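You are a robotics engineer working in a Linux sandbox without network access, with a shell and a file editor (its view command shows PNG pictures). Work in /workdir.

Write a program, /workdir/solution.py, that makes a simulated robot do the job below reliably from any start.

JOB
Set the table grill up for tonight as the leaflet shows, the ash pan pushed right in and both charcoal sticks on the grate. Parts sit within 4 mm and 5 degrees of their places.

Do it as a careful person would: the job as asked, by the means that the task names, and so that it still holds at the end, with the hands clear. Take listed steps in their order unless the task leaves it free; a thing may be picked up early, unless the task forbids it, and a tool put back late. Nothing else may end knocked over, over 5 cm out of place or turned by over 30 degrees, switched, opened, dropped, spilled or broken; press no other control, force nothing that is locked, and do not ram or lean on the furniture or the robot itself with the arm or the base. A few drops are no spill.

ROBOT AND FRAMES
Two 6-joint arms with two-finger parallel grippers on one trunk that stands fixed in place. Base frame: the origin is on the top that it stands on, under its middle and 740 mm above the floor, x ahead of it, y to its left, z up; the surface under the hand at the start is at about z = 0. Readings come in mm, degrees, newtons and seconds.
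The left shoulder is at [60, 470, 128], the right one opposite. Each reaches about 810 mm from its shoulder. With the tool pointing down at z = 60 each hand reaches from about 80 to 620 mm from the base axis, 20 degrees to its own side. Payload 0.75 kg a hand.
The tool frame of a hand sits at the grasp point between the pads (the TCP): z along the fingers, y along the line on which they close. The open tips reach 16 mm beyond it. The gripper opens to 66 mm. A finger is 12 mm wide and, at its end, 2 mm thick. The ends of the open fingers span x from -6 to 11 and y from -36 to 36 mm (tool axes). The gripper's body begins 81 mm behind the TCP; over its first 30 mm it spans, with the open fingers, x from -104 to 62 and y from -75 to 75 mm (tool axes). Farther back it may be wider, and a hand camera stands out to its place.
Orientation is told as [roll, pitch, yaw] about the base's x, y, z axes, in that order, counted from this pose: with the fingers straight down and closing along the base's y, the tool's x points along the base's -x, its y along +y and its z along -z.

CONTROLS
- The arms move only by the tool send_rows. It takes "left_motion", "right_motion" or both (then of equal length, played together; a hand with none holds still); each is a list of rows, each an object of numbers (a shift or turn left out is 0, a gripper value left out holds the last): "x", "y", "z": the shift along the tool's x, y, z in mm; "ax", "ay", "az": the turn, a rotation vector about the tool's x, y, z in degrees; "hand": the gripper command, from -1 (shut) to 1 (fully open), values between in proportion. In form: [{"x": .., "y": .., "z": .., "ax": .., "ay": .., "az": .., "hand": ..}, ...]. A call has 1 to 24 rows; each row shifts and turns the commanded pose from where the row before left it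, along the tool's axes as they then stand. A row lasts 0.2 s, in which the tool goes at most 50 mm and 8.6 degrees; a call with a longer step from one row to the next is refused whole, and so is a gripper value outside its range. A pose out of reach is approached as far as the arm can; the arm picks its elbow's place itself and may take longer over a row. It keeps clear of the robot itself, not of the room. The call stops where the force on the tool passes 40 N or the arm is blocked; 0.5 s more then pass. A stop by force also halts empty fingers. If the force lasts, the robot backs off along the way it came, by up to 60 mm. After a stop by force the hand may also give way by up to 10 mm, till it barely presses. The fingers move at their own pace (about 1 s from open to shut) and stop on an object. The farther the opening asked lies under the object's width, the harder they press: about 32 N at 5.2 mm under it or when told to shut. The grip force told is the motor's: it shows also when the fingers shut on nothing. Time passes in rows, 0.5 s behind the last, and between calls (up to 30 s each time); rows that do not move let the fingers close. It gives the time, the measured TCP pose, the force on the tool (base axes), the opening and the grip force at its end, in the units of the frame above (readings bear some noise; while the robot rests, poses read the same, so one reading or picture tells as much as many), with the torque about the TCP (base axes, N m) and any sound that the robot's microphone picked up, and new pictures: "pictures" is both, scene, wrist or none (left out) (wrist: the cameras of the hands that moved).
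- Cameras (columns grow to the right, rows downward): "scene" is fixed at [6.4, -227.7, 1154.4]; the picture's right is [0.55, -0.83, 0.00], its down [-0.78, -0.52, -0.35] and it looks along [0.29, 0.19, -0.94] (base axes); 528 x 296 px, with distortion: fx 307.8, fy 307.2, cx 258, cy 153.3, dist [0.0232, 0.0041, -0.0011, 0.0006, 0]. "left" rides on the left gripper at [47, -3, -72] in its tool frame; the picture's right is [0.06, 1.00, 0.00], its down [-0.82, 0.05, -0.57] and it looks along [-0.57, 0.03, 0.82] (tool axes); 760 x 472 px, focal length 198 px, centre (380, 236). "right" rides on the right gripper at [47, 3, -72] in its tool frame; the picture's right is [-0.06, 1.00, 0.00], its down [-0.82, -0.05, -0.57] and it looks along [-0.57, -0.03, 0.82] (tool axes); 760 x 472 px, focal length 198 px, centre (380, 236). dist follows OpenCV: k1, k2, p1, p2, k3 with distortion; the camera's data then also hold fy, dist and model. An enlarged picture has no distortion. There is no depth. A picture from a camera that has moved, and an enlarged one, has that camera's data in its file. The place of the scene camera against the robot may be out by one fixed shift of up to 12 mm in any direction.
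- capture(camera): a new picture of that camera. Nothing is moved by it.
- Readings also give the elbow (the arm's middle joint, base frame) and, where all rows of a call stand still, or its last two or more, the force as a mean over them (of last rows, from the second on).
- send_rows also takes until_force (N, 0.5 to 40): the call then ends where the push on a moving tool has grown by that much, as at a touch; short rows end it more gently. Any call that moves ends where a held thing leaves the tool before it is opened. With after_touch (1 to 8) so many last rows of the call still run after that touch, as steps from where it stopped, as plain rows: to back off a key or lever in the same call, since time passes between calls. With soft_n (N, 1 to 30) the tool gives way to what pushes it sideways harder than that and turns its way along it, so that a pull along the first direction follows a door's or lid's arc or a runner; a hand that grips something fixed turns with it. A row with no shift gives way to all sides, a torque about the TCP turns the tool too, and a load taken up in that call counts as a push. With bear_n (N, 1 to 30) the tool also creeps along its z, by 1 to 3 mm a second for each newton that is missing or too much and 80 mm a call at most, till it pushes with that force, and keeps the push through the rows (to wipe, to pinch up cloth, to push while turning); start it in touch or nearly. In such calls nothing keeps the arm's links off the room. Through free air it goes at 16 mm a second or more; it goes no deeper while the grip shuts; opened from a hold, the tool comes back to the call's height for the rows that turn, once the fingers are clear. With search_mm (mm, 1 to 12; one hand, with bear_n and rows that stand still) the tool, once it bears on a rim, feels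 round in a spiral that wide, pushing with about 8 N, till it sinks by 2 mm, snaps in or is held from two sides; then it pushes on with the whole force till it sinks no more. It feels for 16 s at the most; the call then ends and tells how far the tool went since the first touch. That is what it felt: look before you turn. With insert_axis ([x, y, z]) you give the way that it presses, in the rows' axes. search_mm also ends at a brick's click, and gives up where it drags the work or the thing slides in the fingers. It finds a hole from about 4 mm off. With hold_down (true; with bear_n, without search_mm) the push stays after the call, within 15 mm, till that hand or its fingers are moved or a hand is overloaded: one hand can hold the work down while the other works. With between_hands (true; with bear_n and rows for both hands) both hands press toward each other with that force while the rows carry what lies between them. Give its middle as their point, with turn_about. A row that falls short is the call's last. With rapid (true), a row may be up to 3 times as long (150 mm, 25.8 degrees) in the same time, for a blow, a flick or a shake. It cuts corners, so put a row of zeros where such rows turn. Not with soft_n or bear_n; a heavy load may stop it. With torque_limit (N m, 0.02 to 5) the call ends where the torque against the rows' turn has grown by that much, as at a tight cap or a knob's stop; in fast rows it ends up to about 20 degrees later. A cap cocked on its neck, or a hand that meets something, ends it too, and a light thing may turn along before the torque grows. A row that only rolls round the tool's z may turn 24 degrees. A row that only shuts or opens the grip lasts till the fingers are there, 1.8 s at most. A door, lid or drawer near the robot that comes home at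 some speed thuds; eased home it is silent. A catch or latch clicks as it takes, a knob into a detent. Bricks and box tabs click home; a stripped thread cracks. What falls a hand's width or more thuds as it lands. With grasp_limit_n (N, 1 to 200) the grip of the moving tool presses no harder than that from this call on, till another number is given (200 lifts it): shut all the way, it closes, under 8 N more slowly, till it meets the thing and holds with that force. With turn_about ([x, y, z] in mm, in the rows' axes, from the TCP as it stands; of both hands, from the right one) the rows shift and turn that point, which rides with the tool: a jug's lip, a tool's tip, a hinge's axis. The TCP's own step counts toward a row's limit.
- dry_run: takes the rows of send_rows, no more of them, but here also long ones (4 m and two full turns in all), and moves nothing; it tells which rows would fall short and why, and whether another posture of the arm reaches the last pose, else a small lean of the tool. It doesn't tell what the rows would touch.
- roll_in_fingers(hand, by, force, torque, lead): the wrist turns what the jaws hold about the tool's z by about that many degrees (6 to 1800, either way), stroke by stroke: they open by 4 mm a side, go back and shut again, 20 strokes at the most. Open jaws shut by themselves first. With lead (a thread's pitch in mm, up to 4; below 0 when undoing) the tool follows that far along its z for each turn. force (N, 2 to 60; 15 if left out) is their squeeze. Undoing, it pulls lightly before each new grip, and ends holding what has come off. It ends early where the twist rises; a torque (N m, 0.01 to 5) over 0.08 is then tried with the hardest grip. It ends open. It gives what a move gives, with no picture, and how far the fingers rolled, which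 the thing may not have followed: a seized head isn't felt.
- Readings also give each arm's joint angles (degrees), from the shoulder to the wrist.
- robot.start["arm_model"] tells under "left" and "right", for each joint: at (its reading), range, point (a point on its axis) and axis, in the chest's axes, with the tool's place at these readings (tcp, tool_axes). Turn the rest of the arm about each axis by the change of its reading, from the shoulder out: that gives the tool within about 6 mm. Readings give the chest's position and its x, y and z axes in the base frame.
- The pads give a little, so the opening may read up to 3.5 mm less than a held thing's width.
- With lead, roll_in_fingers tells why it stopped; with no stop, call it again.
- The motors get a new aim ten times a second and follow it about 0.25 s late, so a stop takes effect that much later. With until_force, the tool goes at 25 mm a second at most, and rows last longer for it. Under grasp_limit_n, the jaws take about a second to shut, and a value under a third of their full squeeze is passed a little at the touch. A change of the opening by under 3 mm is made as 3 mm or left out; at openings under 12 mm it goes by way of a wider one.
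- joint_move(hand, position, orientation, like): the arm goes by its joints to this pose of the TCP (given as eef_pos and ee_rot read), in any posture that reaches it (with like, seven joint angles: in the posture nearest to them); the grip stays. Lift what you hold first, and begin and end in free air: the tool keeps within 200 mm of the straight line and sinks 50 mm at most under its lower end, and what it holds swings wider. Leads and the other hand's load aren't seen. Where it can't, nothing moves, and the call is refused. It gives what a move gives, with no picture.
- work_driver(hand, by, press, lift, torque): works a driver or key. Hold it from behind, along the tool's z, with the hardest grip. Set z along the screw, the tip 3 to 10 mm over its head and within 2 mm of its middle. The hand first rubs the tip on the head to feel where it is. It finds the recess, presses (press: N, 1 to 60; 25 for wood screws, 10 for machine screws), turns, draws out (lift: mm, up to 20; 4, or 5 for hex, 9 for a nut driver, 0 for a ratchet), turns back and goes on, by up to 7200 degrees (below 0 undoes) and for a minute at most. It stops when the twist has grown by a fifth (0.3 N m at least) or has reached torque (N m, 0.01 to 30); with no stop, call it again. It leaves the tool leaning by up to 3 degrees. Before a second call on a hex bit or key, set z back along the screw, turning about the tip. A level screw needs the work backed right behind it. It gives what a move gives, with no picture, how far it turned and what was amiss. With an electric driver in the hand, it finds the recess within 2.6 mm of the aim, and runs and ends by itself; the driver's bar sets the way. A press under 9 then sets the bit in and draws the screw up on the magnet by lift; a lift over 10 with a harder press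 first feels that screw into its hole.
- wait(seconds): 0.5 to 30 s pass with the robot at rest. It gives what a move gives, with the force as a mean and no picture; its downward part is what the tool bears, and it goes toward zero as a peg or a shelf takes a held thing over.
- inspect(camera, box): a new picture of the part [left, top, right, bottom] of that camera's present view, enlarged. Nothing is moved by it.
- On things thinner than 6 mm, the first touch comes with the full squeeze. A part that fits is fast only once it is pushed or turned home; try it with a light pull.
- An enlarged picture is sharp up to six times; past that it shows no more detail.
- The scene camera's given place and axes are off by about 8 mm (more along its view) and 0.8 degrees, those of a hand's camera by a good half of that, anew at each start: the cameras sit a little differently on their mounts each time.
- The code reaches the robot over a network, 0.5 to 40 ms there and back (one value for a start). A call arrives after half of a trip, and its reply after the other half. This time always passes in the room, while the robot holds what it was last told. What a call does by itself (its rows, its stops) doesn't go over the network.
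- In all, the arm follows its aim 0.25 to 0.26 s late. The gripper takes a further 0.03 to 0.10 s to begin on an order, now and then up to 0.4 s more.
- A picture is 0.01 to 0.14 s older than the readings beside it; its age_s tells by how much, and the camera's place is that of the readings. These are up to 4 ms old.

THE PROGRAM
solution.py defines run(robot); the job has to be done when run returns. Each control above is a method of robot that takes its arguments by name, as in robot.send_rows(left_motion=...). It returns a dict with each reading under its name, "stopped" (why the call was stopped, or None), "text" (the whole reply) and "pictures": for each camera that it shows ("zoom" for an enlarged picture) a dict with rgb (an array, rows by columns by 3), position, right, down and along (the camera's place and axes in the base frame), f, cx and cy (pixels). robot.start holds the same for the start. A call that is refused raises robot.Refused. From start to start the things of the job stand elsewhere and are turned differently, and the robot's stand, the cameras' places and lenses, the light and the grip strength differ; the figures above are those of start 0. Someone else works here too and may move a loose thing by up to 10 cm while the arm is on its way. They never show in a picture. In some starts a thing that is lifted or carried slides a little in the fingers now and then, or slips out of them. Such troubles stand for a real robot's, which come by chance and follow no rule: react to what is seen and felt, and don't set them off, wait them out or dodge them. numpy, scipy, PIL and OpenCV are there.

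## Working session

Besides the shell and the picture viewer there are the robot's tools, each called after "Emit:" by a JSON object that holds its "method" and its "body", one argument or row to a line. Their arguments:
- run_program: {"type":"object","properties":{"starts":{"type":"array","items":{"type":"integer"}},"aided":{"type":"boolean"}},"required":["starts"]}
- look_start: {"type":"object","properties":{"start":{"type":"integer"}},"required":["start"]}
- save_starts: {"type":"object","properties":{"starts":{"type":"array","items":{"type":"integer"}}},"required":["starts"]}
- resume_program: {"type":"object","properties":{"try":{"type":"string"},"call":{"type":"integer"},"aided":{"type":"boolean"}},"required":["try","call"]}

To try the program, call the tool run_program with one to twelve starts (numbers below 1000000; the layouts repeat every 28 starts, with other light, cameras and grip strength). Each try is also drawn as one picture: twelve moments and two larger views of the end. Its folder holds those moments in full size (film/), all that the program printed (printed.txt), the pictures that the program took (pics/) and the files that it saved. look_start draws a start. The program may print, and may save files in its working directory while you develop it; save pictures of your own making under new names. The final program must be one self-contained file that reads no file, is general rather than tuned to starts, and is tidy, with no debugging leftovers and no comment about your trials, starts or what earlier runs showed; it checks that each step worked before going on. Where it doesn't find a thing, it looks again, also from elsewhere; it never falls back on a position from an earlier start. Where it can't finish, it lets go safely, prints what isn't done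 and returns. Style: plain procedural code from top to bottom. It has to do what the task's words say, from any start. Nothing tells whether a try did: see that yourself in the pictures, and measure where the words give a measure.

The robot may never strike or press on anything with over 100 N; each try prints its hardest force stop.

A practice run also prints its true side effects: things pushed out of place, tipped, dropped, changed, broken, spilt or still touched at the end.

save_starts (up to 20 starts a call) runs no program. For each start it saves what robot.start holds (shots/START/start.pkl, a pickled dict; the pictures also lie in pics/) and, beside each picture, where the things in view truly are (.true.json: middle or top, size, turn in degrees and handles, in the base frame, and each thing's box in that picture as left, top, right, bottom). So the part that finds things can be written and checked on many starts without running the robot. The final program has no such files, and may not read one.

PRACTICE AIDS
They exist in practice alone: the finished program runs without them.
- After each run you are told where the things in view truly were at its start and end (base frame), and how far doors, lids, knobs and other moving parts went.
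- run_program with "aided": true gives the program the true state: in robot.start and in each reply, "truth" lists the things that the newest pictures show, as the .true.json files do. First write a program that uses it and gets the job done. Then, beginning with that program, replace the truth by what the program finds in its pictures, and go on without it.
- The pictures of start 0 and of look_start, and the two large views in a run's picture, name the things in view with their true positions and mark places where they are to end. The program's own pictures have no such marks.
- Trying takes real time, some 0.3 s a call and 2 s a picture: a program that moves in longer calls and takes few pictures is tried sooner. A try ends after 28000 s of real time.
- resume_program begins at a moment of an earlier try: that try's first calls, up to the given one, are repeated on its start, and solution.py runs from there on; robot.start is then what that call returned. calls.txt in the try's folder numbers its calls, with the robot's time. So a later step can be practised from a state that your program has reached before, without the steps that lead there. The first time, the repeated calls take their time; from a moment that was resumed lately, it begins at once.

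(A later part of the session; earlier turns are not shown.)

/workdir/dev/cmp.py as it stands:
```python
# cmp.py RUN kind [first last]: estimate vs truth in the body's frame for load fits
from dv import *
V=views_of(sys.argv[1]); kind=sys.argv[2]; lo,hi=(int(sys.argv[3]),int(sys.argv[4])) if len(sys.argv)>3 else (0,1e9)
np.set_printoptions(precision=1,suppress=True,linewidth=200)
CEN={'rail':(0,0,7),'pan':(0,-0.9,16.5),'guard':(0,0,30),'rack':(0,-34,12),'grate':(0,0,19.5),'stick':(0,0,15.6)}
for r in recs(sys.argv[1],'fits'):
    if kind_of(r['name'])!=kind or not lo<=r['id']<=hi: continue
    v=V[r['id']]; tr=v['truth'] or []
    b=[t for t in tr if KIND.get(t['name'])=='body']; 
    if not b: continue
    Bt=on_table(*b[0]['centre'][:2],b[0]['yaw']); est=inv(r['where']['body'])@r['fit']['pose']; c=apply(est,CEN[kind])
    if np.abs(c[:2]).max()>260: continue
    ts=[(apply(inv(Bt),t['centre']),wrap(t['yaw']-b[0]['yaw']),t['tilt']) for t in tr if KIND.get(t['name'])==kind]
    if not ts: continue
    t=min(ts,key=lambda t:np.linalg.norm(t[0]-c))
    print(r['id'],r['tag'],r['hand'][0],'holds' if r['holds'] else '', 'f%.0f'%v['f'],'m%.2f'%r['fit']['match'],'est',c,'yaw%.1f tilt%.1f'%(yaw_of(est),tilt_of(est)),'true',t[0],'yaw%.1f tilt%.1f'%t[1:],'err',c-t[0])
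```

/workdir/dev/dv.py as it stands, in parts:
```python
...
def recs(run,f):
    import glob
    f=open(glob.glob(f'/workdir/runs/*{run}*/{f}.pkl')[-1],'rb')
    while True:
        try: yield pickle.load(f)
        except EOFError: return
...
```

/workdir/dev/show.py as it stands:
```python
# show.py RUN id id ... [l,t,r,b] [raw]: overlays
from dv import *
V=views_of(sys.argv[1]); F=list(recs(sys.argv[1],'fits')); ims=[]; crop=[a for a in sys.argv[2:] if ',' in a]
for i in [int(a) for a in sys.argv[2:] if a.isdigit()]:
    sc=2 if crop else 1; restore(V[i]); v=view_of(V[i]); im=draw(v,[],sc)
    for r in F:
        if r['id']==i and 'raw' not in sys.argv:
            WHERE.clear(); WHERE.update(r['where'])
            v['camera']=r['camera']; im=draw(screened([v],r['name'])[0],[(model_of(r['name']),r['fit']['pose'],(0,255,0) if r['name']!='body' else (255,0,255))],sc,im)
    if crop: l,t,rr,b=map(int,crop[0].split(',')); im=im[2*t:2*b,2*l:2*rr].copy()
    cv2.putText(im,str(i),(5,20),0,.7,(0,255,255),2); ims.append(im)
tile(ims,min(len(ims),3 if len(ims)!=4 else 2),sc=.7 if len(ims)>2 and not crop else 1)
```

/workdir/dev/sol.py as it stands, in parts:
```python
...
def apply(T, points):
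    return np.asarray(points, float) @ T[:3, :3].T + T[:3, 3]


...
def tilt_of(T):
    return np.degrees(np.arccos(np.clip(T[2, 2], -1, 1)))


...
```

```bash
cd /workdir/runs; for s in 140 148; do echo == $s; grep -n -B11 "TROUBLE" 026_start$s/log.txt | grep -v ease | cut -c1-130; done; echo == 162;  grep -n -B3 -A1 "STOP\|TROUBLE" 026_start162/log.txt | cut -c1-170
```

```text
== 140
183-280 t525 observe body #71 0.86/0.76/216 [ 0.1  0.3 -0.1  0.1 -0.1  0.1]
184-280 t525 observe stick 1 #71 0.84/0.70/184 [ 3.6  0.2 -1.   0.1 -0.1 -0.1]
185-280 t525 sits stick 1 [ 3.6  0.2  1.   0.1 -0.1  0.1] [3.7 1.1]
186-282 t533 vantage left [ 73.8  16.4  51.   -3.2 111.   45.6] 1.64 [ 35. -87. 388.]
187-285 t542 anchor body #72 0.81/0.75/570 [-1.1 -0.7 -0.2 -0.2  0.1 -0.1]
188-285 t542 observe stick 1 #71 0.78/0.54/368 [ 3.6 -0.7 -0.8  0.1  0.  -0.1]
189-285 t542 sits stick 1 [ 3.6 -0.7  0.8  0.1  0.   0.1] [3.7 0.8]
190-285 t542 vantage left [ 37.9  18.3  56.3  32.9 113.4  15.6] 1.37 [-139.   16.  384.]
191-287 t547 anchor body #73 0.85/0.80/535 [-0.8  0.   0.3 -0.1  0.  -0.1]
192-287 t547 observe stick 1 #71 0.82/0.66/552 [ 3.6 -0.7 -0.  -0.4  0.1 -0. ]
193-287 t547 sits stick 1 [ 3.6 -0.7  0.  -0.4  0.1  0. ] [3.7 0.3]
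194:287 t547 TROUBLE the stick 1 does not sit as it should
== 148
46-107 t259 tow [-5.3 -3.1 -0.5 -0.1  1.5 -5. ] [ 18.6 -10.2  -1.8]
47-108 t260 tow [-5.1 -3.1 -0.5  0.   1.5 -5. ] [16.5 -4.2 -4.8]
48-109 t261 tow [-3.8 -3.1 -0.4 -0.1  1.3 -5.1] [12.2  1.7 -3.2]
49-115 t267 observe body #32 0.91/0.85/318 [ 0.  -0.   0.2  0.  -0.  -0. ]
50-115 t267 towed [14.3  6.8  0.3  0.  -0.1  6. ] [-0.2 -0.6  0.   0.   0.   0.9]
51-115 t267 tow plan 7 [338.3  52.5] 156 [270. -20.] 150
52-115 t267 aside rail 1 ('right', (0, 0), array([ 0.,  0., -1.]), array([ 388. , -319.2]))
53-118 t277 observe rail 1 #33 0.96/0.96/106 [-0.1 -0.4  1.1  0.  -0.   0. ]
54-118 t277 observe rail 2 #33 0.88/0.79/109 [-2.9  0.2  1.  -0.   0.1  0.2]
55-118 t277 observe guard #33 0.87/0.72/144 [-0.6  1.  -0.7  0.6  0.2  0.2]
56-120 t280 observe rail 1 #34 0.29/0.00/103 [-0.   0.4  0.1 -0.  -0.   0. ]
57:120 t280 TROUBLE the rail 1 is not where it should be
--
82-169 t380 aside pan ('right', (0, -66), array([ 0.1,  0.2, -1. ]), array([127.2,  -1.7]))
83-172 t388 observe pan #52 0.82/0.72/204 [ 0.1 -0.9  1.9  0.  -0.2 -0.2]
84-172 t388 observe rail 2 #52 0.76/0.67/119 [-2.2 -1.3  0.   0.  -0.   0.3]
85-172 t388 observe stick 1 #52 0.97/0.96/78 [-0.2  0.8 -0.6 -0.   0.1  0.2]
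86-172 t388 observe guard #52 0.82/0.72/252 [-0.3  1.5 -0.  -0.1 -0.  -0. ]
87-174 t390 observe pan #53 0.80/0.69/196 [ 0.2  0.1 -0.3  0.1 -0.2 -0.1]
90-177 t394 observe pan #54 0.76/0.65/188 [-0.3  0.1 -0.   0.2 -0.1  0.2]
91-178 t395 shut pan [ 0.5  0.9 -0.7] 14.0
92-181 t398 load pan #55 0.77/0.46/176 [-0.2  0.2  0.1 -0.   0.1  0.2]
93:181 t398 TROUBLE no free way for the right arm
--
441-610 t1079 anchor body #177 0.85/0.76/499 [-0.8  6.4  0.9  2.3  0.8  0.6]
442-610 t1079 observe rack #176 0.66/0.58/962 [ 5.7 -0.6  0.6  1.6  0.4 -0. ]
443-610 t1079 sits rack [-5.7  0.6 -0.6 -1.6 -0.4  0. ] [6. 3.]
444-612 t1088 vantage left [ 46.  -15.1  81.7   5.8  88.4 -54.6] 0.7 [ 154. -184.  406.]
445-614 t1093 anchor body #178 0.84/0.82/484 [-1.3  5.3  1.   2.2  1.1  0.5]
446-614 t1093 observe rack #176 0.63/0.41/1622 [ 3.9 -1.4 -0.7  0.   0.1 -0.1]
447-614 t1093 sits rack [-3.9  1.4  0.7 -0.  -0.1  0.1] [4.4 0.9]
448-614 t1093 vantage left [ 67.  -11.1  79.  -14.4  89.8 -47.4] 0.62 [ 168. -117.  413.]
449-616 t1098 anchor body #179 0.84/0.82/491 [-1.4  5.7  1.4  2.3  1.2  0.5]
450-616 t1098 observe rack #176 0.65/0.37/2310 [ 3.9 -1.3 -0.6  0.1  0.1 -0.1]
451-616 t1098 sits rack [-3.9  1.3  0.6 -0.1 -0.1  0.1] [4.3 0.9]
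452:616 t1098 TROUBLE the rack does not sit as it should
--
501-660 t1213 plan rack left [ 0.  0. -1.]
502-662 t1217 observe rack #198 0.80/0.73/531 [-0.2  2.4  0.9  0.4 -0.3 -0. ]
503-664 t1220 observe rack #199 0.76/0.66/437 [-0.4  0.1 -0.1  0.3  0.1 -0. ]
507-668 t1224 observe rack #200 0.65/0.48/310 [-0.5  0.2 -0.8 -0.   0.4  0.2]
508-670 t1226 shut rack [-0.6 -0.3  0.8] 26.8
509-673 t1229 load rack #201 0.69/0.60/286 [-0.1  0.1  0.1 -0.1  0.1  0.3]
510-675 t1232 load rack #202 0.67/0.55/286 [ 0.  0.  0. -0.  0.  0.]
511-675 t1232 observe body #202 0.54/0.44/203 [2.5 2.2 0.3 0.1 0.2 0. ]
512:675 t1232 TROUBLE the body is not where it should be
== 162
54-121 t288 ease [ 0.7  0.5  1.3  0.1 -0.  -0. ] [2.  3.5 5.1]
55-122 t289 observe body #37 0.81/0.76/390 [-0.2  0.1  0.  -0.   0.  -0. ]
56-126 t292 shut body [-0.5  0.4  0.6] 21.9
57:127 t294 STOP stopped in row 4 (right hand): the force on the tool passed its limit at 40 N (the readings are from after the stop); the commanded pose is now the measu
58-133 t299 observe body #38 0.86/0.83/441 [-0.  -0.   0.2 -0.1  0.1 -0. ]
--
77-168 t357 ease [ 0.5  1.  -0.2  0.1 -0.1 -0.2] [1.9 2.2 4.9]
78-169 t358 observe body #47 0.82/0.76/398 [0.4 0.3 0.3 0.  0.  0. ]
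79-170 t359 shut body [-1.2  0.3 -0.8] 21.9
80:171 t360 STOP stopped in row 4 (right hand): the force on the tool passed its limit at 40 N (the readings are from after the stop); the commanded pose is now the measu
81-177 t366 observe body #48 0.83/0.79/517 [-0.  -0.   0.3 -0.2  0.1 -0. ]
--
87-184 t375 ease [ 0.2  0.4 -0.2  0.2  0.3 -0.2] [1.8 2.4 4.2]
88-185 t375 observe body #51 0.81/0.74/396 [ 0.1 -0.   0.3 -0.   0.   0. ]
89-186 t377 shut body [-0.5  0.1 -0.4] 21.9
90:187 t378 STOP stopped in row 5 (right hand): the force on the tool passed its limit at 40 N (the readings are from after the stop); the commanded pose is now the measu
91-193 t384 observe body #52 0.85/0.81/453 [-0.   0.2  0.4  0.1  0.2  0. ]
--
366-535 t908 sits rail 2 [-0.2  0.3  0.1  2.2 -0.1  0. ] [0.4 0.6]
367-535 t908 plan guard left [ 0.3  0.  -1. ]
368-540 t925 observe guard #140 0.50/0.08/248 [23.1  5.8 -1.6  0.5 -0.2 -0.3]
369:540 t925 TROUBLE the guard is not where it should be
370-568 t987 observe body #149 0.91/0.89/599 [ 0.2 -0.8  0.3 -0.1  0.2 -0. ]
```

```bash
cd /workdir/dev; export OMP_NUM_THREADS=1 OPENBLAS_NUM_THREADS=1; sed -n 268,300p ../runs/026_start135/log.txt | cut -c1-130; python3 cmp.py 026_start135 guard 114 122 | cut -c1-170; python3 show.py 026_start135 118 119 120 121; grep -n "tow" ../runs/026_start162/log.txt | cut -c1-110 | head -50; python3 - <<'E'
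from dv import *
import glob,os
t=[]
for run in glob.glob('/workdir/runs/026_*'):
    for r in recs(os.path.basename(run),'fits'):
        if r['name']=='body' and r['tag']=='observe' and r['fit']['match']>.7 and r['fit']['count']>200 and r['holds']!='rack': t.append((tilt_of(r['fit']['pose']),apply(r['fit']['pose'],(0,0,125))[2]-125))
t=np.array(t); print(np.percentile(t,[1,10,50,90,99],axis=0).T)
E
```

```text
402 t730 load guard #112 0.85/0.80/195 [ 0.1 -0.3  0.4 -0.4 -0.1  0.1]
404 t734 ease [ 0.3 -0.1 -1.2  0.2  0.1  0.5] [2.4 1.4 5.6]
409 t739 observe guard #113 0.89/0.81/248 [-1.   0.3 -0.3 -0.2 -0.2 -0.6]
409 t739 plan guard right [ 0.3  0.  -1. ]
412 t748 observe guard #114 0.85/0.69/304 [-0.2  0.4 -1.1  0.3 -0.2  0.1]
414 t750 observe guard #115 0.81/0.78/243 [-0.1 -0.3 -0.1 -0.4 -0.1  0.1]
415 t751 ease [-0.3 -0.2  0.7  0.2 -0.1  0.2] [ 2.2 -0.6  4. ]
416 t753 ease [ 0.5  0.3 -0.2 -0.1 -0.1  0. ] [ 1.8 -0.2  4.9]
417 t753 observe guard #116 0.80/0.81/228 [-0.5 -0.1 -0.1  0.2 -0.1 -0. ]
418 t755 shut guard [ 0.5  0.7 -0.9] 2.5
421 t758 load guard #117 0.88/0.83/180 [ 15.4   1.3   0.3   1.1 -13.7  -0.5]
426 t777 load guard #118 0.81/0.73/179 [ 0.4  0.2 -0.3  0.1 -0.3  0.1]
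426 t777 observe body #118 0.88/0.89/100 [ 0.1 -0.  -1.1 -0.1  0.   0. ]
426 t777 vantage left [ 95.5 -30.2  84.7 -17.1  97.2  21.6] 2.92 [-20. 357. 461.]
429 t788 anchor body #119 0.72/0.57/540 [ 0.9  1.3  1.6  0.  -0.2 -0.1]
429 t788 cross guard #119 0.21/0.05/260 [-10.1  -1.3  -5.1  -0.7   1.4   0.4]
433 t791 settled guard [ 0.4 -0.8  0.6 -0.  -0.   0.1]
434 t793 ease [ 5.  -1.6 -5.7 -0.6 -0.1 -0.2] [ 3.4 23.2 10.3]
435 t794 ease [ 8.  -2.1  0.6 -0.2 -0.1 -0.3] [-1.5  0.4  0. ]
436 t795 observe body #120 0.93/0.91/144 [-0.2  0.4  0.5  0.1 -0.1  0.1]
436 t795 load guard #120 0.78/0.71/179 [ 2.2  0.2 -0.2 -0.  -2.8 -0.4]
437 t796 anchor body #121 0.76/0.74/480 [ 1.   0.9  0.7 -0.  -0.3 -0.1]
437 t796 cross guard #121 0.25/0.11/260 [-6.8 -2.4  1.  -0.6  3.   0.2]
437 t796 at guard 0 [ 4.1 -4.4  1.1  0.   2.7  0.1] 4.6
437 t796 TROUBLE out of the right arm's reach
442 t810 observe body #122 0.85/0.64/465 [-0.3 -0.1 -0.  -0.4  0.  -0.1]
447 t827 load guard #123 0.88/0.84/129 [ 0.1 -0.2  0.1  0.1  0.   0.4]
449 t831 ease [ 0.4 -1.6  0.1 -0.   0.2 -0.1] [0.7 1.2 5.9]
454 t837 observe guard #124 0.81/0.71/233 [ 0.8 -1.7 -1.2 -0.4 -0.1  0.4]
477 t892 observe body #133 0.86/0.82/523 [-0.8  4.5 -2.   1.9  0.2  0.1]
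477 t892 observe body #128 0.88/0.85/561 [ 1.3  0.7 -0.1 -0.1 -0.3 -0. ]
477 t892 observe body #126 0.93/0.90/439 [ 1.4  0.7  1.  -0.1 -0.1  0.1]
477 t892 observe guard #132 0.68/0.65/387 [ 0.5  0.4  0.6  0.2  0.1 -0.1]
118 load r holds f198 m0.81 est [ -0.8  45.7 197. ] yaw0.0 tilt0.2 true [ -8.2  44.7 201. ] yaw0.0 tilt14.0 err [ 7.4  0.9 -4. ]
119 cross l  f850 m0.21 est [-10.2  45.  193. ] yaw0.5 tilt1.4 true [ -8.2  44.7 201. ] yaw0.0 tilt14.0 err [-2.1  0.3 -8. ]
120 load r holds f198 m0.78 est [ -5.6  47.9 179.7] yaw-0.1 tilt2.7 true [-12.8  46.7 184. ] yaw0.0 tilt11.0 err [ 7.2  1.2 -4.3]
121 cross l  f881 m0.25 est [-10.9  45.8 180.4] yaw0.0 tilt0.7 true [-12.8  46.7 184. ] yaw0.0 tilt11.0 err [ 1.9 -0.9 -3.6]
9:47 t127 tow plan 22 [479.2 101.1] 82 [330.  10.] 15
59:133 t299 towed [96.9 90.8 -0.2  0.1  0.2 -2.2] [-1.   0.5  0.   0.   0.   0.1]
60:133 t299 tow plan 22 [474.9  95.8] 82 [330.  10.] 15
82:177 t366 towed [96.8 91.7 -0.3  0.2  0.2 -2.1] [-1.9  0.4  0.   0.   0.   0.4]
83:177 t366 tow plan 22 [470.7  91.3] 83 [330.  10.] 15
92:193 t384 towed [90.9 86.8 -0.5  0.1  0.2 -1.9] [-2.   0.6  0.   0.   0.   0.3]
93:193 t384 tow plan 22 [461.2  81.2] 83 [330.  10.] 15
100:205 t402 tow [-8.8 -1.   0.3 -0.5  1.2 -0.8] [21.5 28.8 -1.1]
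101:206 t404 tow [-8.   4.8 -0.1 -0.4  0.9  0.5] [22.3 27.  -1.9]
102:207 t406 tow [-12.9   7.8   0.   -0.2   1.5   1.1] [22.2 22.3 -2.8]
103:208 t408 tow [-12.2   8.5  -0.    0.1   1.3   2.7] [18.3 12.9 -2.9]
104:209 t409 tow [-8.7  3.4 -0.3 -0.1  1.2  3.7] [ 8.  -8.8 -0.5]
105:210 t410 tow [-4.   2.5 -0.4 -0.1  1.4  4.7] [18.3 10.4 -2.3]
106:211 t411 tow [-1.4  1.6 -0.3 -0.2  1.1  5.1] [ 8.6 -9.6 -2.9]
108:217 t417 towed [ 11.6 -10.5  -0.3  -0.    0.1  -6.3] [ 0.4 -2.7  0.   0.   0.  -1.3]
109:217 t417 tow plan 12 [391.6  26.8] 47 [330.  10.] 15
116:228 t434 tow [-7.4 -1.1 -0.4 -0.7  0.8  0.2] [21.4 24.7 -0.1]
117:229 t436 tow [-10.7   4.4  -0.4  -0.8   0.8   1.8] [21.4 22.1 -1. ]
118:230 t437 tow [-13.2   8.9  -0.3  -0.8   1.1   3.4] [22.8 18.2 -0.6]
119:231 t438 tow [-13.4  11.3  -0.4  -0.7   1.2   4.7] [24.1 16.5  0. ]
120:232 t440 tow [-12.8  10.5  -0.7  -0.2   1.2   5.6] [18.4  8.5 -1.3]
121:233 t441 tow [-8.8 10.4 -0.8  0.4  0.8  6.6] [  4.3 -21.4   0.6]
122:234 t442 tow [-8.9 10.2 -0.6  1.3  0.4  6.9] [ -2.1 -30.    3. ]
124:240 t448 towed [20.  -5.8 -0.7  0.2 -0.  -7.1] [ 3.2  4.3  0.   0.   0.  -0.1]
125:240 t448 tow plan 7 [350.8 -23.7] 19 [330.  10.] 15
132:252 t470 tow [-2.9  4.9  4.2  0.8  0.3  0.4] [ 17.  -28.7  -3.1]
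133:253 t470 tow [-1.5  1.4  3.8  0.5  0.2 -0.6] [ 17.  -28.1  -4.9]
134:254 t471 tow [-1.4  0.8  3.8  0.6  0.2 -0.5] [ 18.3 -28.4  -4. ]
135:255 t472 tow [-1.  -0.1  3.5  0.5  0.5 -0.3] [ 18.3 -27.   -5. ]
136:256 t473 tow [-0.9 -0.3  3.5  0.5  0.5 -0.7] [ 17.2 -26.6  -5. ]
137:257 t474 tow [-0.7 -0.7  3.5  0.5  0.5 -0.7] [ 16.9 -25.   -6.8]
138:258 t474 tow [-0.6 -0.8  3.4  0.5  0.5 -0.8] [ 16.1 -21.8  -8.3]
140:264 t480 towed [ 1.9  1.3  0.2 -0.2  0.4  1. ] [-0.3  1.2  0.   0.   0.   0.2]
[[ 0.02  0.08  0.21  0.52  1.07]
 [-1.74 -0.43  0.2   0.73  1.11]]
```

View /tmp/m.png

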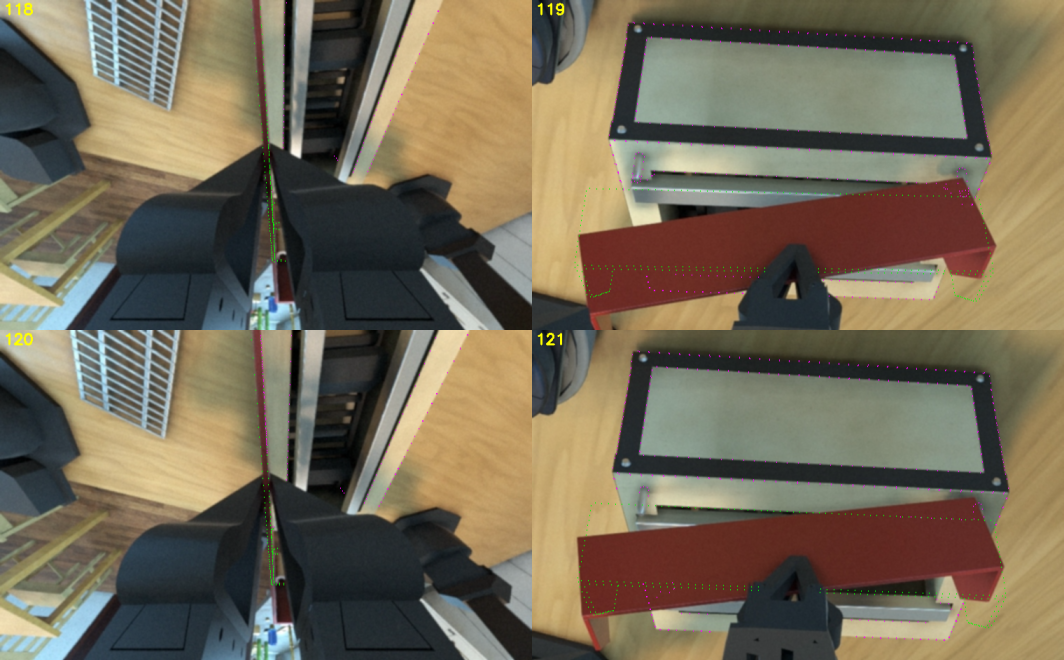

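```bash
cd /workdir; cp -r src /tmp/src_bak5; wc -l src/*; cat mk.sh; cat src/00_head.py src/10_models.py
```

```text
   110 src/00_head.py
   207 src/10_models.py
    86 src/20_arm.py
   178 src/30_vision.py
   102 src/35_search.py
   140 src/40_room.py
   143 src/50_motion.py
   139 src/60_look.py
   112 src/70_survey.py
   189 src/75_plan.py
   125 src/77_tow.py
   157 src/78_observe.py
   193 src/80_handle.py
    85 src/85_recover.py
   126 src/90_run.py
  2092 total
#!/bin/sh
# mk.sh -> solution.py with logging; mk.sh final -> the tidy file
cd /workdir; cat src/[0-9]*.py > dev/sol.py
if [ "$1" = final ]; then grep -v '#dev$' dev/sol.py > solution.py; else cat dev/sol.py dev/harness.py > solution.py; fi
printf 'def log(*a): pass\ndef drove(*a): pass\n' >> dev/sol.py
python3 -m py_compile solution.py
"""Sets the table grill up: ash pan, fire grate, charcoal, rails, wind guard, rack.

All lengths are in mm and all angles in degrees. A pose is a 4 x 4 matrix in the base frame.
Every part has a model whose edges are fitted to the hand cameras' pictures; the hands are
guided by those fits, since the motors' readings alone are too coarse for the parts' clearances.
"""
import contextlib
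import functools
import itertools

import cv2
import numpy as np
from scipy.optimize import least_squares
from scipy.spatial import ConvexHull
from scipy.spatial.transform import Rotation

RNG = np.random.default_rng(0)


class Trouble(Exception):
    """A step did not work; the caller looks again and tries anew."""


class Unreachable(Trouble):
    """An arm has no place to go to, or no way there; it has not moved."""


# ---------------------------------------------------------------- poses

def pose(position=(0, 0, 0), rotation=None):
    T = np.eye(4)
    T[:3, 3] = position
    if rotation is not None:
        T[:3, :3] = rotation
    return T


def shift(x=0.0, y=0.0, z=0.0):
    return pose((x, y, z))


def turn(axis, angle):
    """A turn about the x (0), y (1) or z (2) axis."""
    c, s = np.cos(np.radians(angle)), np.sin(np.radians(angle))
    i, j = (axis + 1) % 3, (axis + 2) % 3
    T = np.eye(4)
    T[i, i], T[i, j], T[j, i], T[j, j] = c, -s, s, c
    return T


def on_table(x, y, yaw):
    return shift(x, y) @ turn(2, yaw)


def inv(T):
    return pose(-T[:3, :3].T @ T[:3, 3], T[:3, :3].T)


def apply(T, points):
    return np.asarray(points, float) @ T[:3, :3].T + T[:3, 3]


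def yaw_of(T):
    return np.degrees(np.arctan2(T[1, 0], T[0, 0]))


def tilt_of(T):
    return np.degrees(np.arccos(np.clip(T[2, 2], -1, 1)))


def flat(T):
    return on_table(T[0, 3], T[1, 3], yaw_of(T))


def wrap(angle):
    return (angle + 180) % 360 - 180


def unit(v):
    return v / np.maximum(np.linalg.norm(v, axis=-1, keepdims=True), 1e-9)


def nudge(T, step):
    """T shifted by step[:3] and turned about its own origin by step[3:] (base axes)."""
    return pose(T[:3, 3] + step[:3], Rotation.from_rotvec(step[3:], degrees=True).as_matrix() @ T[:3, :3])


def step_between(A, B):
    """The step that nudges A to B."""
    return np.r_[B[:3, 3] - A[:3, 3], Rotation.from_matrix(B[:3, :3] @ A[:3, :3].T).as_rotvec(degrees=True)]


def apart(A, B):
    """Distance and angle between two poses."""
    step = step_between(A, B)
    return np.linalg.norm(step[:3]), np.linalg.norm(step[3:])


def lever(A, B):
    """How a step of the pose A moves a pose B that rides on it."""
    J = np.eye(6)
    J[:3, 3:] = np.radians(np.cross(np.eye(3), B[:3, 3] - A[:3, 3]).T)
    return J


def spread(T, shifts, turns, about=None):
    """Covariance of a step of T, for given deviations along and about the axes of the pose `about`."""
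    about = pose(T[:3, 3]) if about is None else about
    J = lever(about, T) @ np.kron(np.eye(2), about[:3, :3])
    return J @ np.diag(np.r_[np.ones(3) * shifts, np.ones(3) * turns] ** 2) @ J.T
# ---------------------------------------------------------------- models of the things

CLAY, DARK, RED, STEEL, WOOD, PAPER = range(6)
TINTS = np.array([(0.3, 0.37, 0.47), (-1.1, -0.95, -0.6), (-0.45, -1.05, -1.0), (-0.05, 0.12, 0.47),
                  (0.05, 0.05, 0.05), (-0.05, 0.2, 0.65)], np.float32)   # log of each stuff's colour over the table's


def solid(corners, stuff=DARK, rounded=False):
    """A convex solid. Of a rounded one, the edges between its facets show only as its outline."""
    corners = np.array(corners, float)
    planes = []
    for plane in ConvexHull(corners).equations:
        if all(np.abs(plane - other).max() > 1e-4 for other in planes):
            planes.append(plane)
    planes = np.array(planes)
    touching = np.abs(corners @ planes[:, :3].T + planes[:, 3]) < 1e-3
    edges = []
    for a, b in itertools.combinations(range(len(planes)), 2):
        ends = corners[touching[:, a] & touching[:, b]]
        if len(ends) == 2:
            edges.append((ends[0], ends[1], planes[a, :3], planes[b, :3], rounded and planes[a, :3] @ planes[b, :3] > 0.6))
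    return {"corners": corners, "planes": planes, "edges": edges, "stuff": stuff}


def corners_of(xs, ys, zs):
    return list(itertools.product(xs, ys, zs))


def box(xs, ys, zs, stuff=DARK):
    return solid(corners_of(xs, ys, zs), stuff)


def prism(outline, axis, ends, stuff=DARK, rounded=False):
    return solid([np.insert(np.array(p, float), axis, e) for p in outline for e in ends], stuff, rounded)


def rod(middle, radius, axis, ends, stuff=STEEL, facets=12):
    a = (np.arange(facets) + 0.5) * 2 * np.pi / facets
    return prism(np.c_[np.cos(a), np.sin(a)] * radius + middle, axis, ends, stuff, True)


def stack(solids):
    """The planes of several solids as one array: solid, face, equation."""
    planes = np.zeros((len(solids), max(len(s["planes"]) for s in solids), 4), np.float32)
    planes[:, :, 3] = -1e4
    for i, s in enumerate(solids):
        planes[i, :len(s["planes"])] = s["planes"]
    return planes


def heights(planes, points):
    """How far each point lies outside each face: face, solid, point."""
    faces = planes.transpose(1, 0, 2)
    return faces[..., :3] @ points.T.astype(np.float32) + faces[..., 3:]


def hidden(planes, points, eye):
    """Which points have one of the solids between them and the eye."""
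    near = heights(planes, points) + 0.05
    rate = heights(planes, eye[None]) + 0.05 - near
    with np.errstate(divide="ignore", invalid="ignore"):
        cut = -near / np.where(np.abs(rate) < 1e-6, 1e-6, rate)
    enter = np.where(rate <= -1e-6, cut, 0.002).max(0)
    leave = np.where(rate > -1e-6, cut, 1).min(0)
    return (np.minimum(leave, 1) > np.maximum(enter, 0.002)).any(0)


def edge_samples(solids, spacing):
    """Points on those edges of a union of solids that show as a line."""
    rows = []
    for s in solids:
        for a, b, n1, n2, soft in s["edges"]:
            length = np.linalg.norm(b - a)
            count = max(round(length / spacing), int(length > 1.5))
            rows += [np.r_[a + (b - a) * (k + 0.5) / count, (b - a) / length, n1, n2, soft, s["stuff"]] for k in range(count)]
    rows = np.array(rows)
    planes, stuff = stack(solids), np.array([s["stuff"] for s in solids])
    u, v = rows[:, 6:9], np.cross(rows[:, 3:6], rows[:, 6:9])
    around = []
    for a in np.radians(np.arange(8) * 45 + 22.5):
        within = heights(planes, rows[:, :3] + 0.15 * (np.cos(a) * u + np.sin(a) * v)).max(0) < 0
        around.append(np.where(within, stuff[:, None], -1).max(0))
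    around = np.array(around)
    filled = (around >= 0).sum(0)
    square = np.abs((rows[:, 6:9] * rows[:, 9:12]).sum(1)) < 0.1
    seam = (filled == 4) & square & (np.where(around < 0, 99, around).min(0) == around.max(0))
    rows = rows[(filled < 8) & ~seam]
    return rows[np.sort(np.unique(np.round(np.c_[rows[:, :3], np.abs(rows[:, 3:6])]), axis=0, return_index=True)[1])]


def shell(solids, spacing=14):
    """Solids with points along their edges, for telling how far two things are apart."""
    points = np.vstack([np.linspace(a, b, 2 + int(np.linalg.norm(b - a) / spacing)) for s in solids for a, b, *_ in s["edges"]])
    points = points[np.unique(np.round(points / 3), axis=0, return_index=True)[1]]
    middle = (points.min(0) + points.max(0)) / 2
    return {"planes": stack(solids), "points": points, "middle": middle, "radius": np.linalg.norm(points - middle, axis=1).max()}


def model(solids, rough, spacing):
    """A thing as the cameras see it (solids) and as it is in the way (rough)."""
    return dict(shell(rough), sight=stack(solids), stuffs=np.array([s["stuff"] for s in solids]), edges=edge_samples(solids, spacing))


RIM, LEDGE, SLOT_FLOOR, NOTCH_FLOOR = 125, 58, 28, 117


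def body_model():
    """The slot is in the -y wall, the pins stand on the +y wall."""
    rough = [box((-125, 125), (53, 75), (7, RIM), CLAY), box((-125, 125), (-75, -53), (LEDGE, RIM), CLAY),
             box((-125, 125), (-75, 53), (7, SLOT_FLOOR), CLAY)]
    fine = [box((-45, 45), (-75.3, -75), (69.5, 107), PAPER)]
    for s in (-1, 1):
        rough += [box((53 * s, 125 * s), (-75, 53), (SLOT_FLOOR, LEDGE), CLAY),
                  box((103 * s, 125 * s), (-53, 53), (LEDGE, NOTCH_FLOOR), CLAY),
                  box((117.4 * s, 125 * s), (-53, 53), (NOTCH_FLOOR, RIM), CLAY),
                  rod((108 * s, 64), 3, 2, (RIM, RIM + 20), facets=8)]
        rough += [box((103 * s, 117.4 * s), ys, (NOTCH_FLOOR, RIM), CLAY) for ys in ((-53, -45), (-29, 29), (45, 53))]
        fine += [box((110.9 * s, 125 * s), ys, (22, 108)) for ys in ((-75.5, -75), (75, 75.5))]
        for zs in ((7, 22), (108, RIM - 0.3)):
            fine += [box((-125.5, 125.5), (75 * s, 75.5 * s), zs), box((125 * s, 125.5 * s), (-75, 75), zs)]
    return model(rough + fine, rough, 7)


def pan_model():
    """The knob is at -y; the front plate's back is at y = -45.5."""
    front = [box((-60, 60), (-48.5, -45.5), (0, 33.6), RED), box((-6.9, 6.9), (-75.5, -48.5), (5.3, 28.4))]

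    def wall(low, high):
        return solid(corners_of(*low, [0]) + corners_of(*high, [22.3]), STEEL)
    tray = [box((-47, 47), (-42.6, 71.1), (0, 1), STEEL), wall(((-47.8, 47.8), (71.1, 71.9)), ((-50.3, 50.3), (73, 73.8))),
            wall(((-47.8, 47.8), (-43.4, -42.6)), ((-50.3, 50.3), (-45.5, -44.7)))]
    tray += [wall(((47 * s, 47.8 * s), (-42.6, 71.1)), ((49.5 * s, 50.3 * s), (-44.7, 73))) for s in (-1, 1)]
    return model(front + tray, front + [box((-50, 50), (-45.5, 74), (0, 22.3))], 4)


def grate_model():
    """Bars along y, a tab in the middle, and ribs that make a bed for a stick at x = -56 and x = 56."""
    raised = [box((-3.9, 3.9), (-19.8, 19.8), (7.4, 39))] + [box((x - 3.9, x + 3.9), (-42, 42), (7.4, 15.6)) for x in (-80, -32, 32, 80)]
    bars = [box((x - 3.9, x + 3.9), (-42.4, 42.4), (0, 7.4)) for x in range(-96, 97, 16)]
    frame = [box((-99.9, 99.9), (42.4 * s, 50 * s), (0, 7.4)) for s in (-1, 1)]
    return model(raised + bars + frame, raised + [box((-100, 100), (-50, 50), (0, 8))], 7)


def stick_model():
    """A hexagonal stick along y."""
    a = np.radians(np.arange(6) * 60)
    stick = [prism(np.c_[18 * np.cos(a), 15.6 + 18 * np.sin(a)], 1, (-40, 40))]
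    return model(stick, stick, 2.5)


def rail_model():
    """A square bar along x; its bevels make it look thinner than it is."""
    seen = [box((-115.8, 115.8), (-6.7, 6.7), (0.3, 13.7), STEEL)]
    made, ends = model(seen, [box((-116, 116), (-7, 7), (0, 14))], 4), edge_samples(seen, 1.5)
    made["edges"] = np.vstack([made["edges"][np.abs(made["edges"][:, 3]) > 0.5], ends[np.abs(ends[:, 3]) < 0.5]])
    return made


def guard_model():
    """The long wall is at +y, the sleeves stand at y = 20.5."""
    walls = [box((-123.4, 123.4), (27.2, 30), (0, 60), RED)]
    for s in (-1, 1):
        walls += [prism([(27.2, 0), (27.2, 60), (1.5, 60), (-29.3, 30.5), (-29.3, 0)], 0, (120.6 * s, 123.4 * s), RED),
                  rod((108 * s, 20.6), 6.6, 2, (0, 30))]
    return model(walls, walls, 4)


def rack_model():
    """The origin is under the middle of the grid; the handle is at -y."""
    handle = [box((-8, 8), (-125.3, -77), (8.5, 24.3), WOOD), box((-5, 5), (-77, -57.5), (14.3, 17.2), STEEL)]
    grid = [rod((x, 17), 1.5, 1, (-57, 57), facets=8) for x in range(-96, 97, 12)]
    feet = []
    for s in (-1, 1):
        grid += [box((-97.5, 97.5), (53.7 * s, 57.5 * s), (13, 16.2), STEEL), box((-97, 97), (23.5 * s, 28.6 * s), (13, 16.2), STEEL)]
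        feet += [box((90 * s, 98 * s), (20 * t, 28 * t), (0, 13)) for t in (-1, 1)]
    return model(handle + grid, handle + feet + [box((-97.5, 97.5), (-57.5, 57.5), (15.5, 18.5))], 7)


def leaflet_model():
    """The sheet leans back on its stand and faces -y."""
    sheet = [prism([(-96.5, 0), (52, 265), (53, 264.5), (-95.5, 0)], 0, (-210, 210), PAPER)]
    return model(sheet, [prism([(-96.5, 0), (52, 265), (96.5, 0)], 0, (-210, 210))], 12)


def finger_solids(side, grown=0.0):
    """One finger in the tool frame, as it stands with the jaws shut."""
    def section(xs, ys, z):
        return corners_of((xs[0] - grown, xs[1] + grown), (side * (ys[0] - 0.3 * grown), side * (ys[1] + grown)), [z])
    return [solid(section((-3, 7), (0, 2.2), 16 + grown) + section((-25, 20), (6, 23), -46)),
            solid(section((-22, 19), (6, 21), -37) + section((-25, 28), (6.5, 23), -44)
                  + section((-25, 28), (6.5, 23), -54) + section((-19, 21), (6.5, 23), -62)),
            solid(section((-19, 21), (6.5, 23), -62) + section((-19, 21), (6.5, 23), -81))]


MODELS = {"body": body_model(), "pan": pan_model(), "grate": grate_model(), "stick": stick_model(),
          "rail": rail_model(), "guard": guard_model(), "rack": rack_model(), "leaflet": leaflet_model()}
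FINGERS = {side: dict(shell(finger_solids(side), 10), sight=stack(finger_solids(side, 1.2))) for side in (-1, 1)}
PALM = shell([box((-30, 26), (-75, 75), (-104, -81)), box((26, 62), (-12, 12), (-90, -68)),
              box((-32, 28), (-28, 28), (-225, -104)), box((-108, -32), (-23, 23), (-135, -94))], 22)
PALM_SIGHT = stack([box((-30, 26), (-75, 75), (-104, -73))])
UPPER_LINK = shell([box((-25, 25), (-35, 35), (90, 270)), box((-25, 85), (-38, 38), (270, 335))], 45)
FORE_LINK = shell([box((-28, 28), (-35, 35), (0, 300))], 35)
ARM_BASE = shell([rod((0, 0), 132, 2, (0, 73)), rod((0, 0), 109, 2, (73, 123)), rod((0, 0), 74, 2, (123, 170)),
                  box((-210, 0), (-45, 45), (0, 70))], 40)
STAND = shell([rod((0, 0), 50, 2, (0, 110), facets=8), solid(corners_of((-28, 28), (-28, 28), [100]) + corners_of((-250, 10), (-45, 45), [900]))], 45)
```

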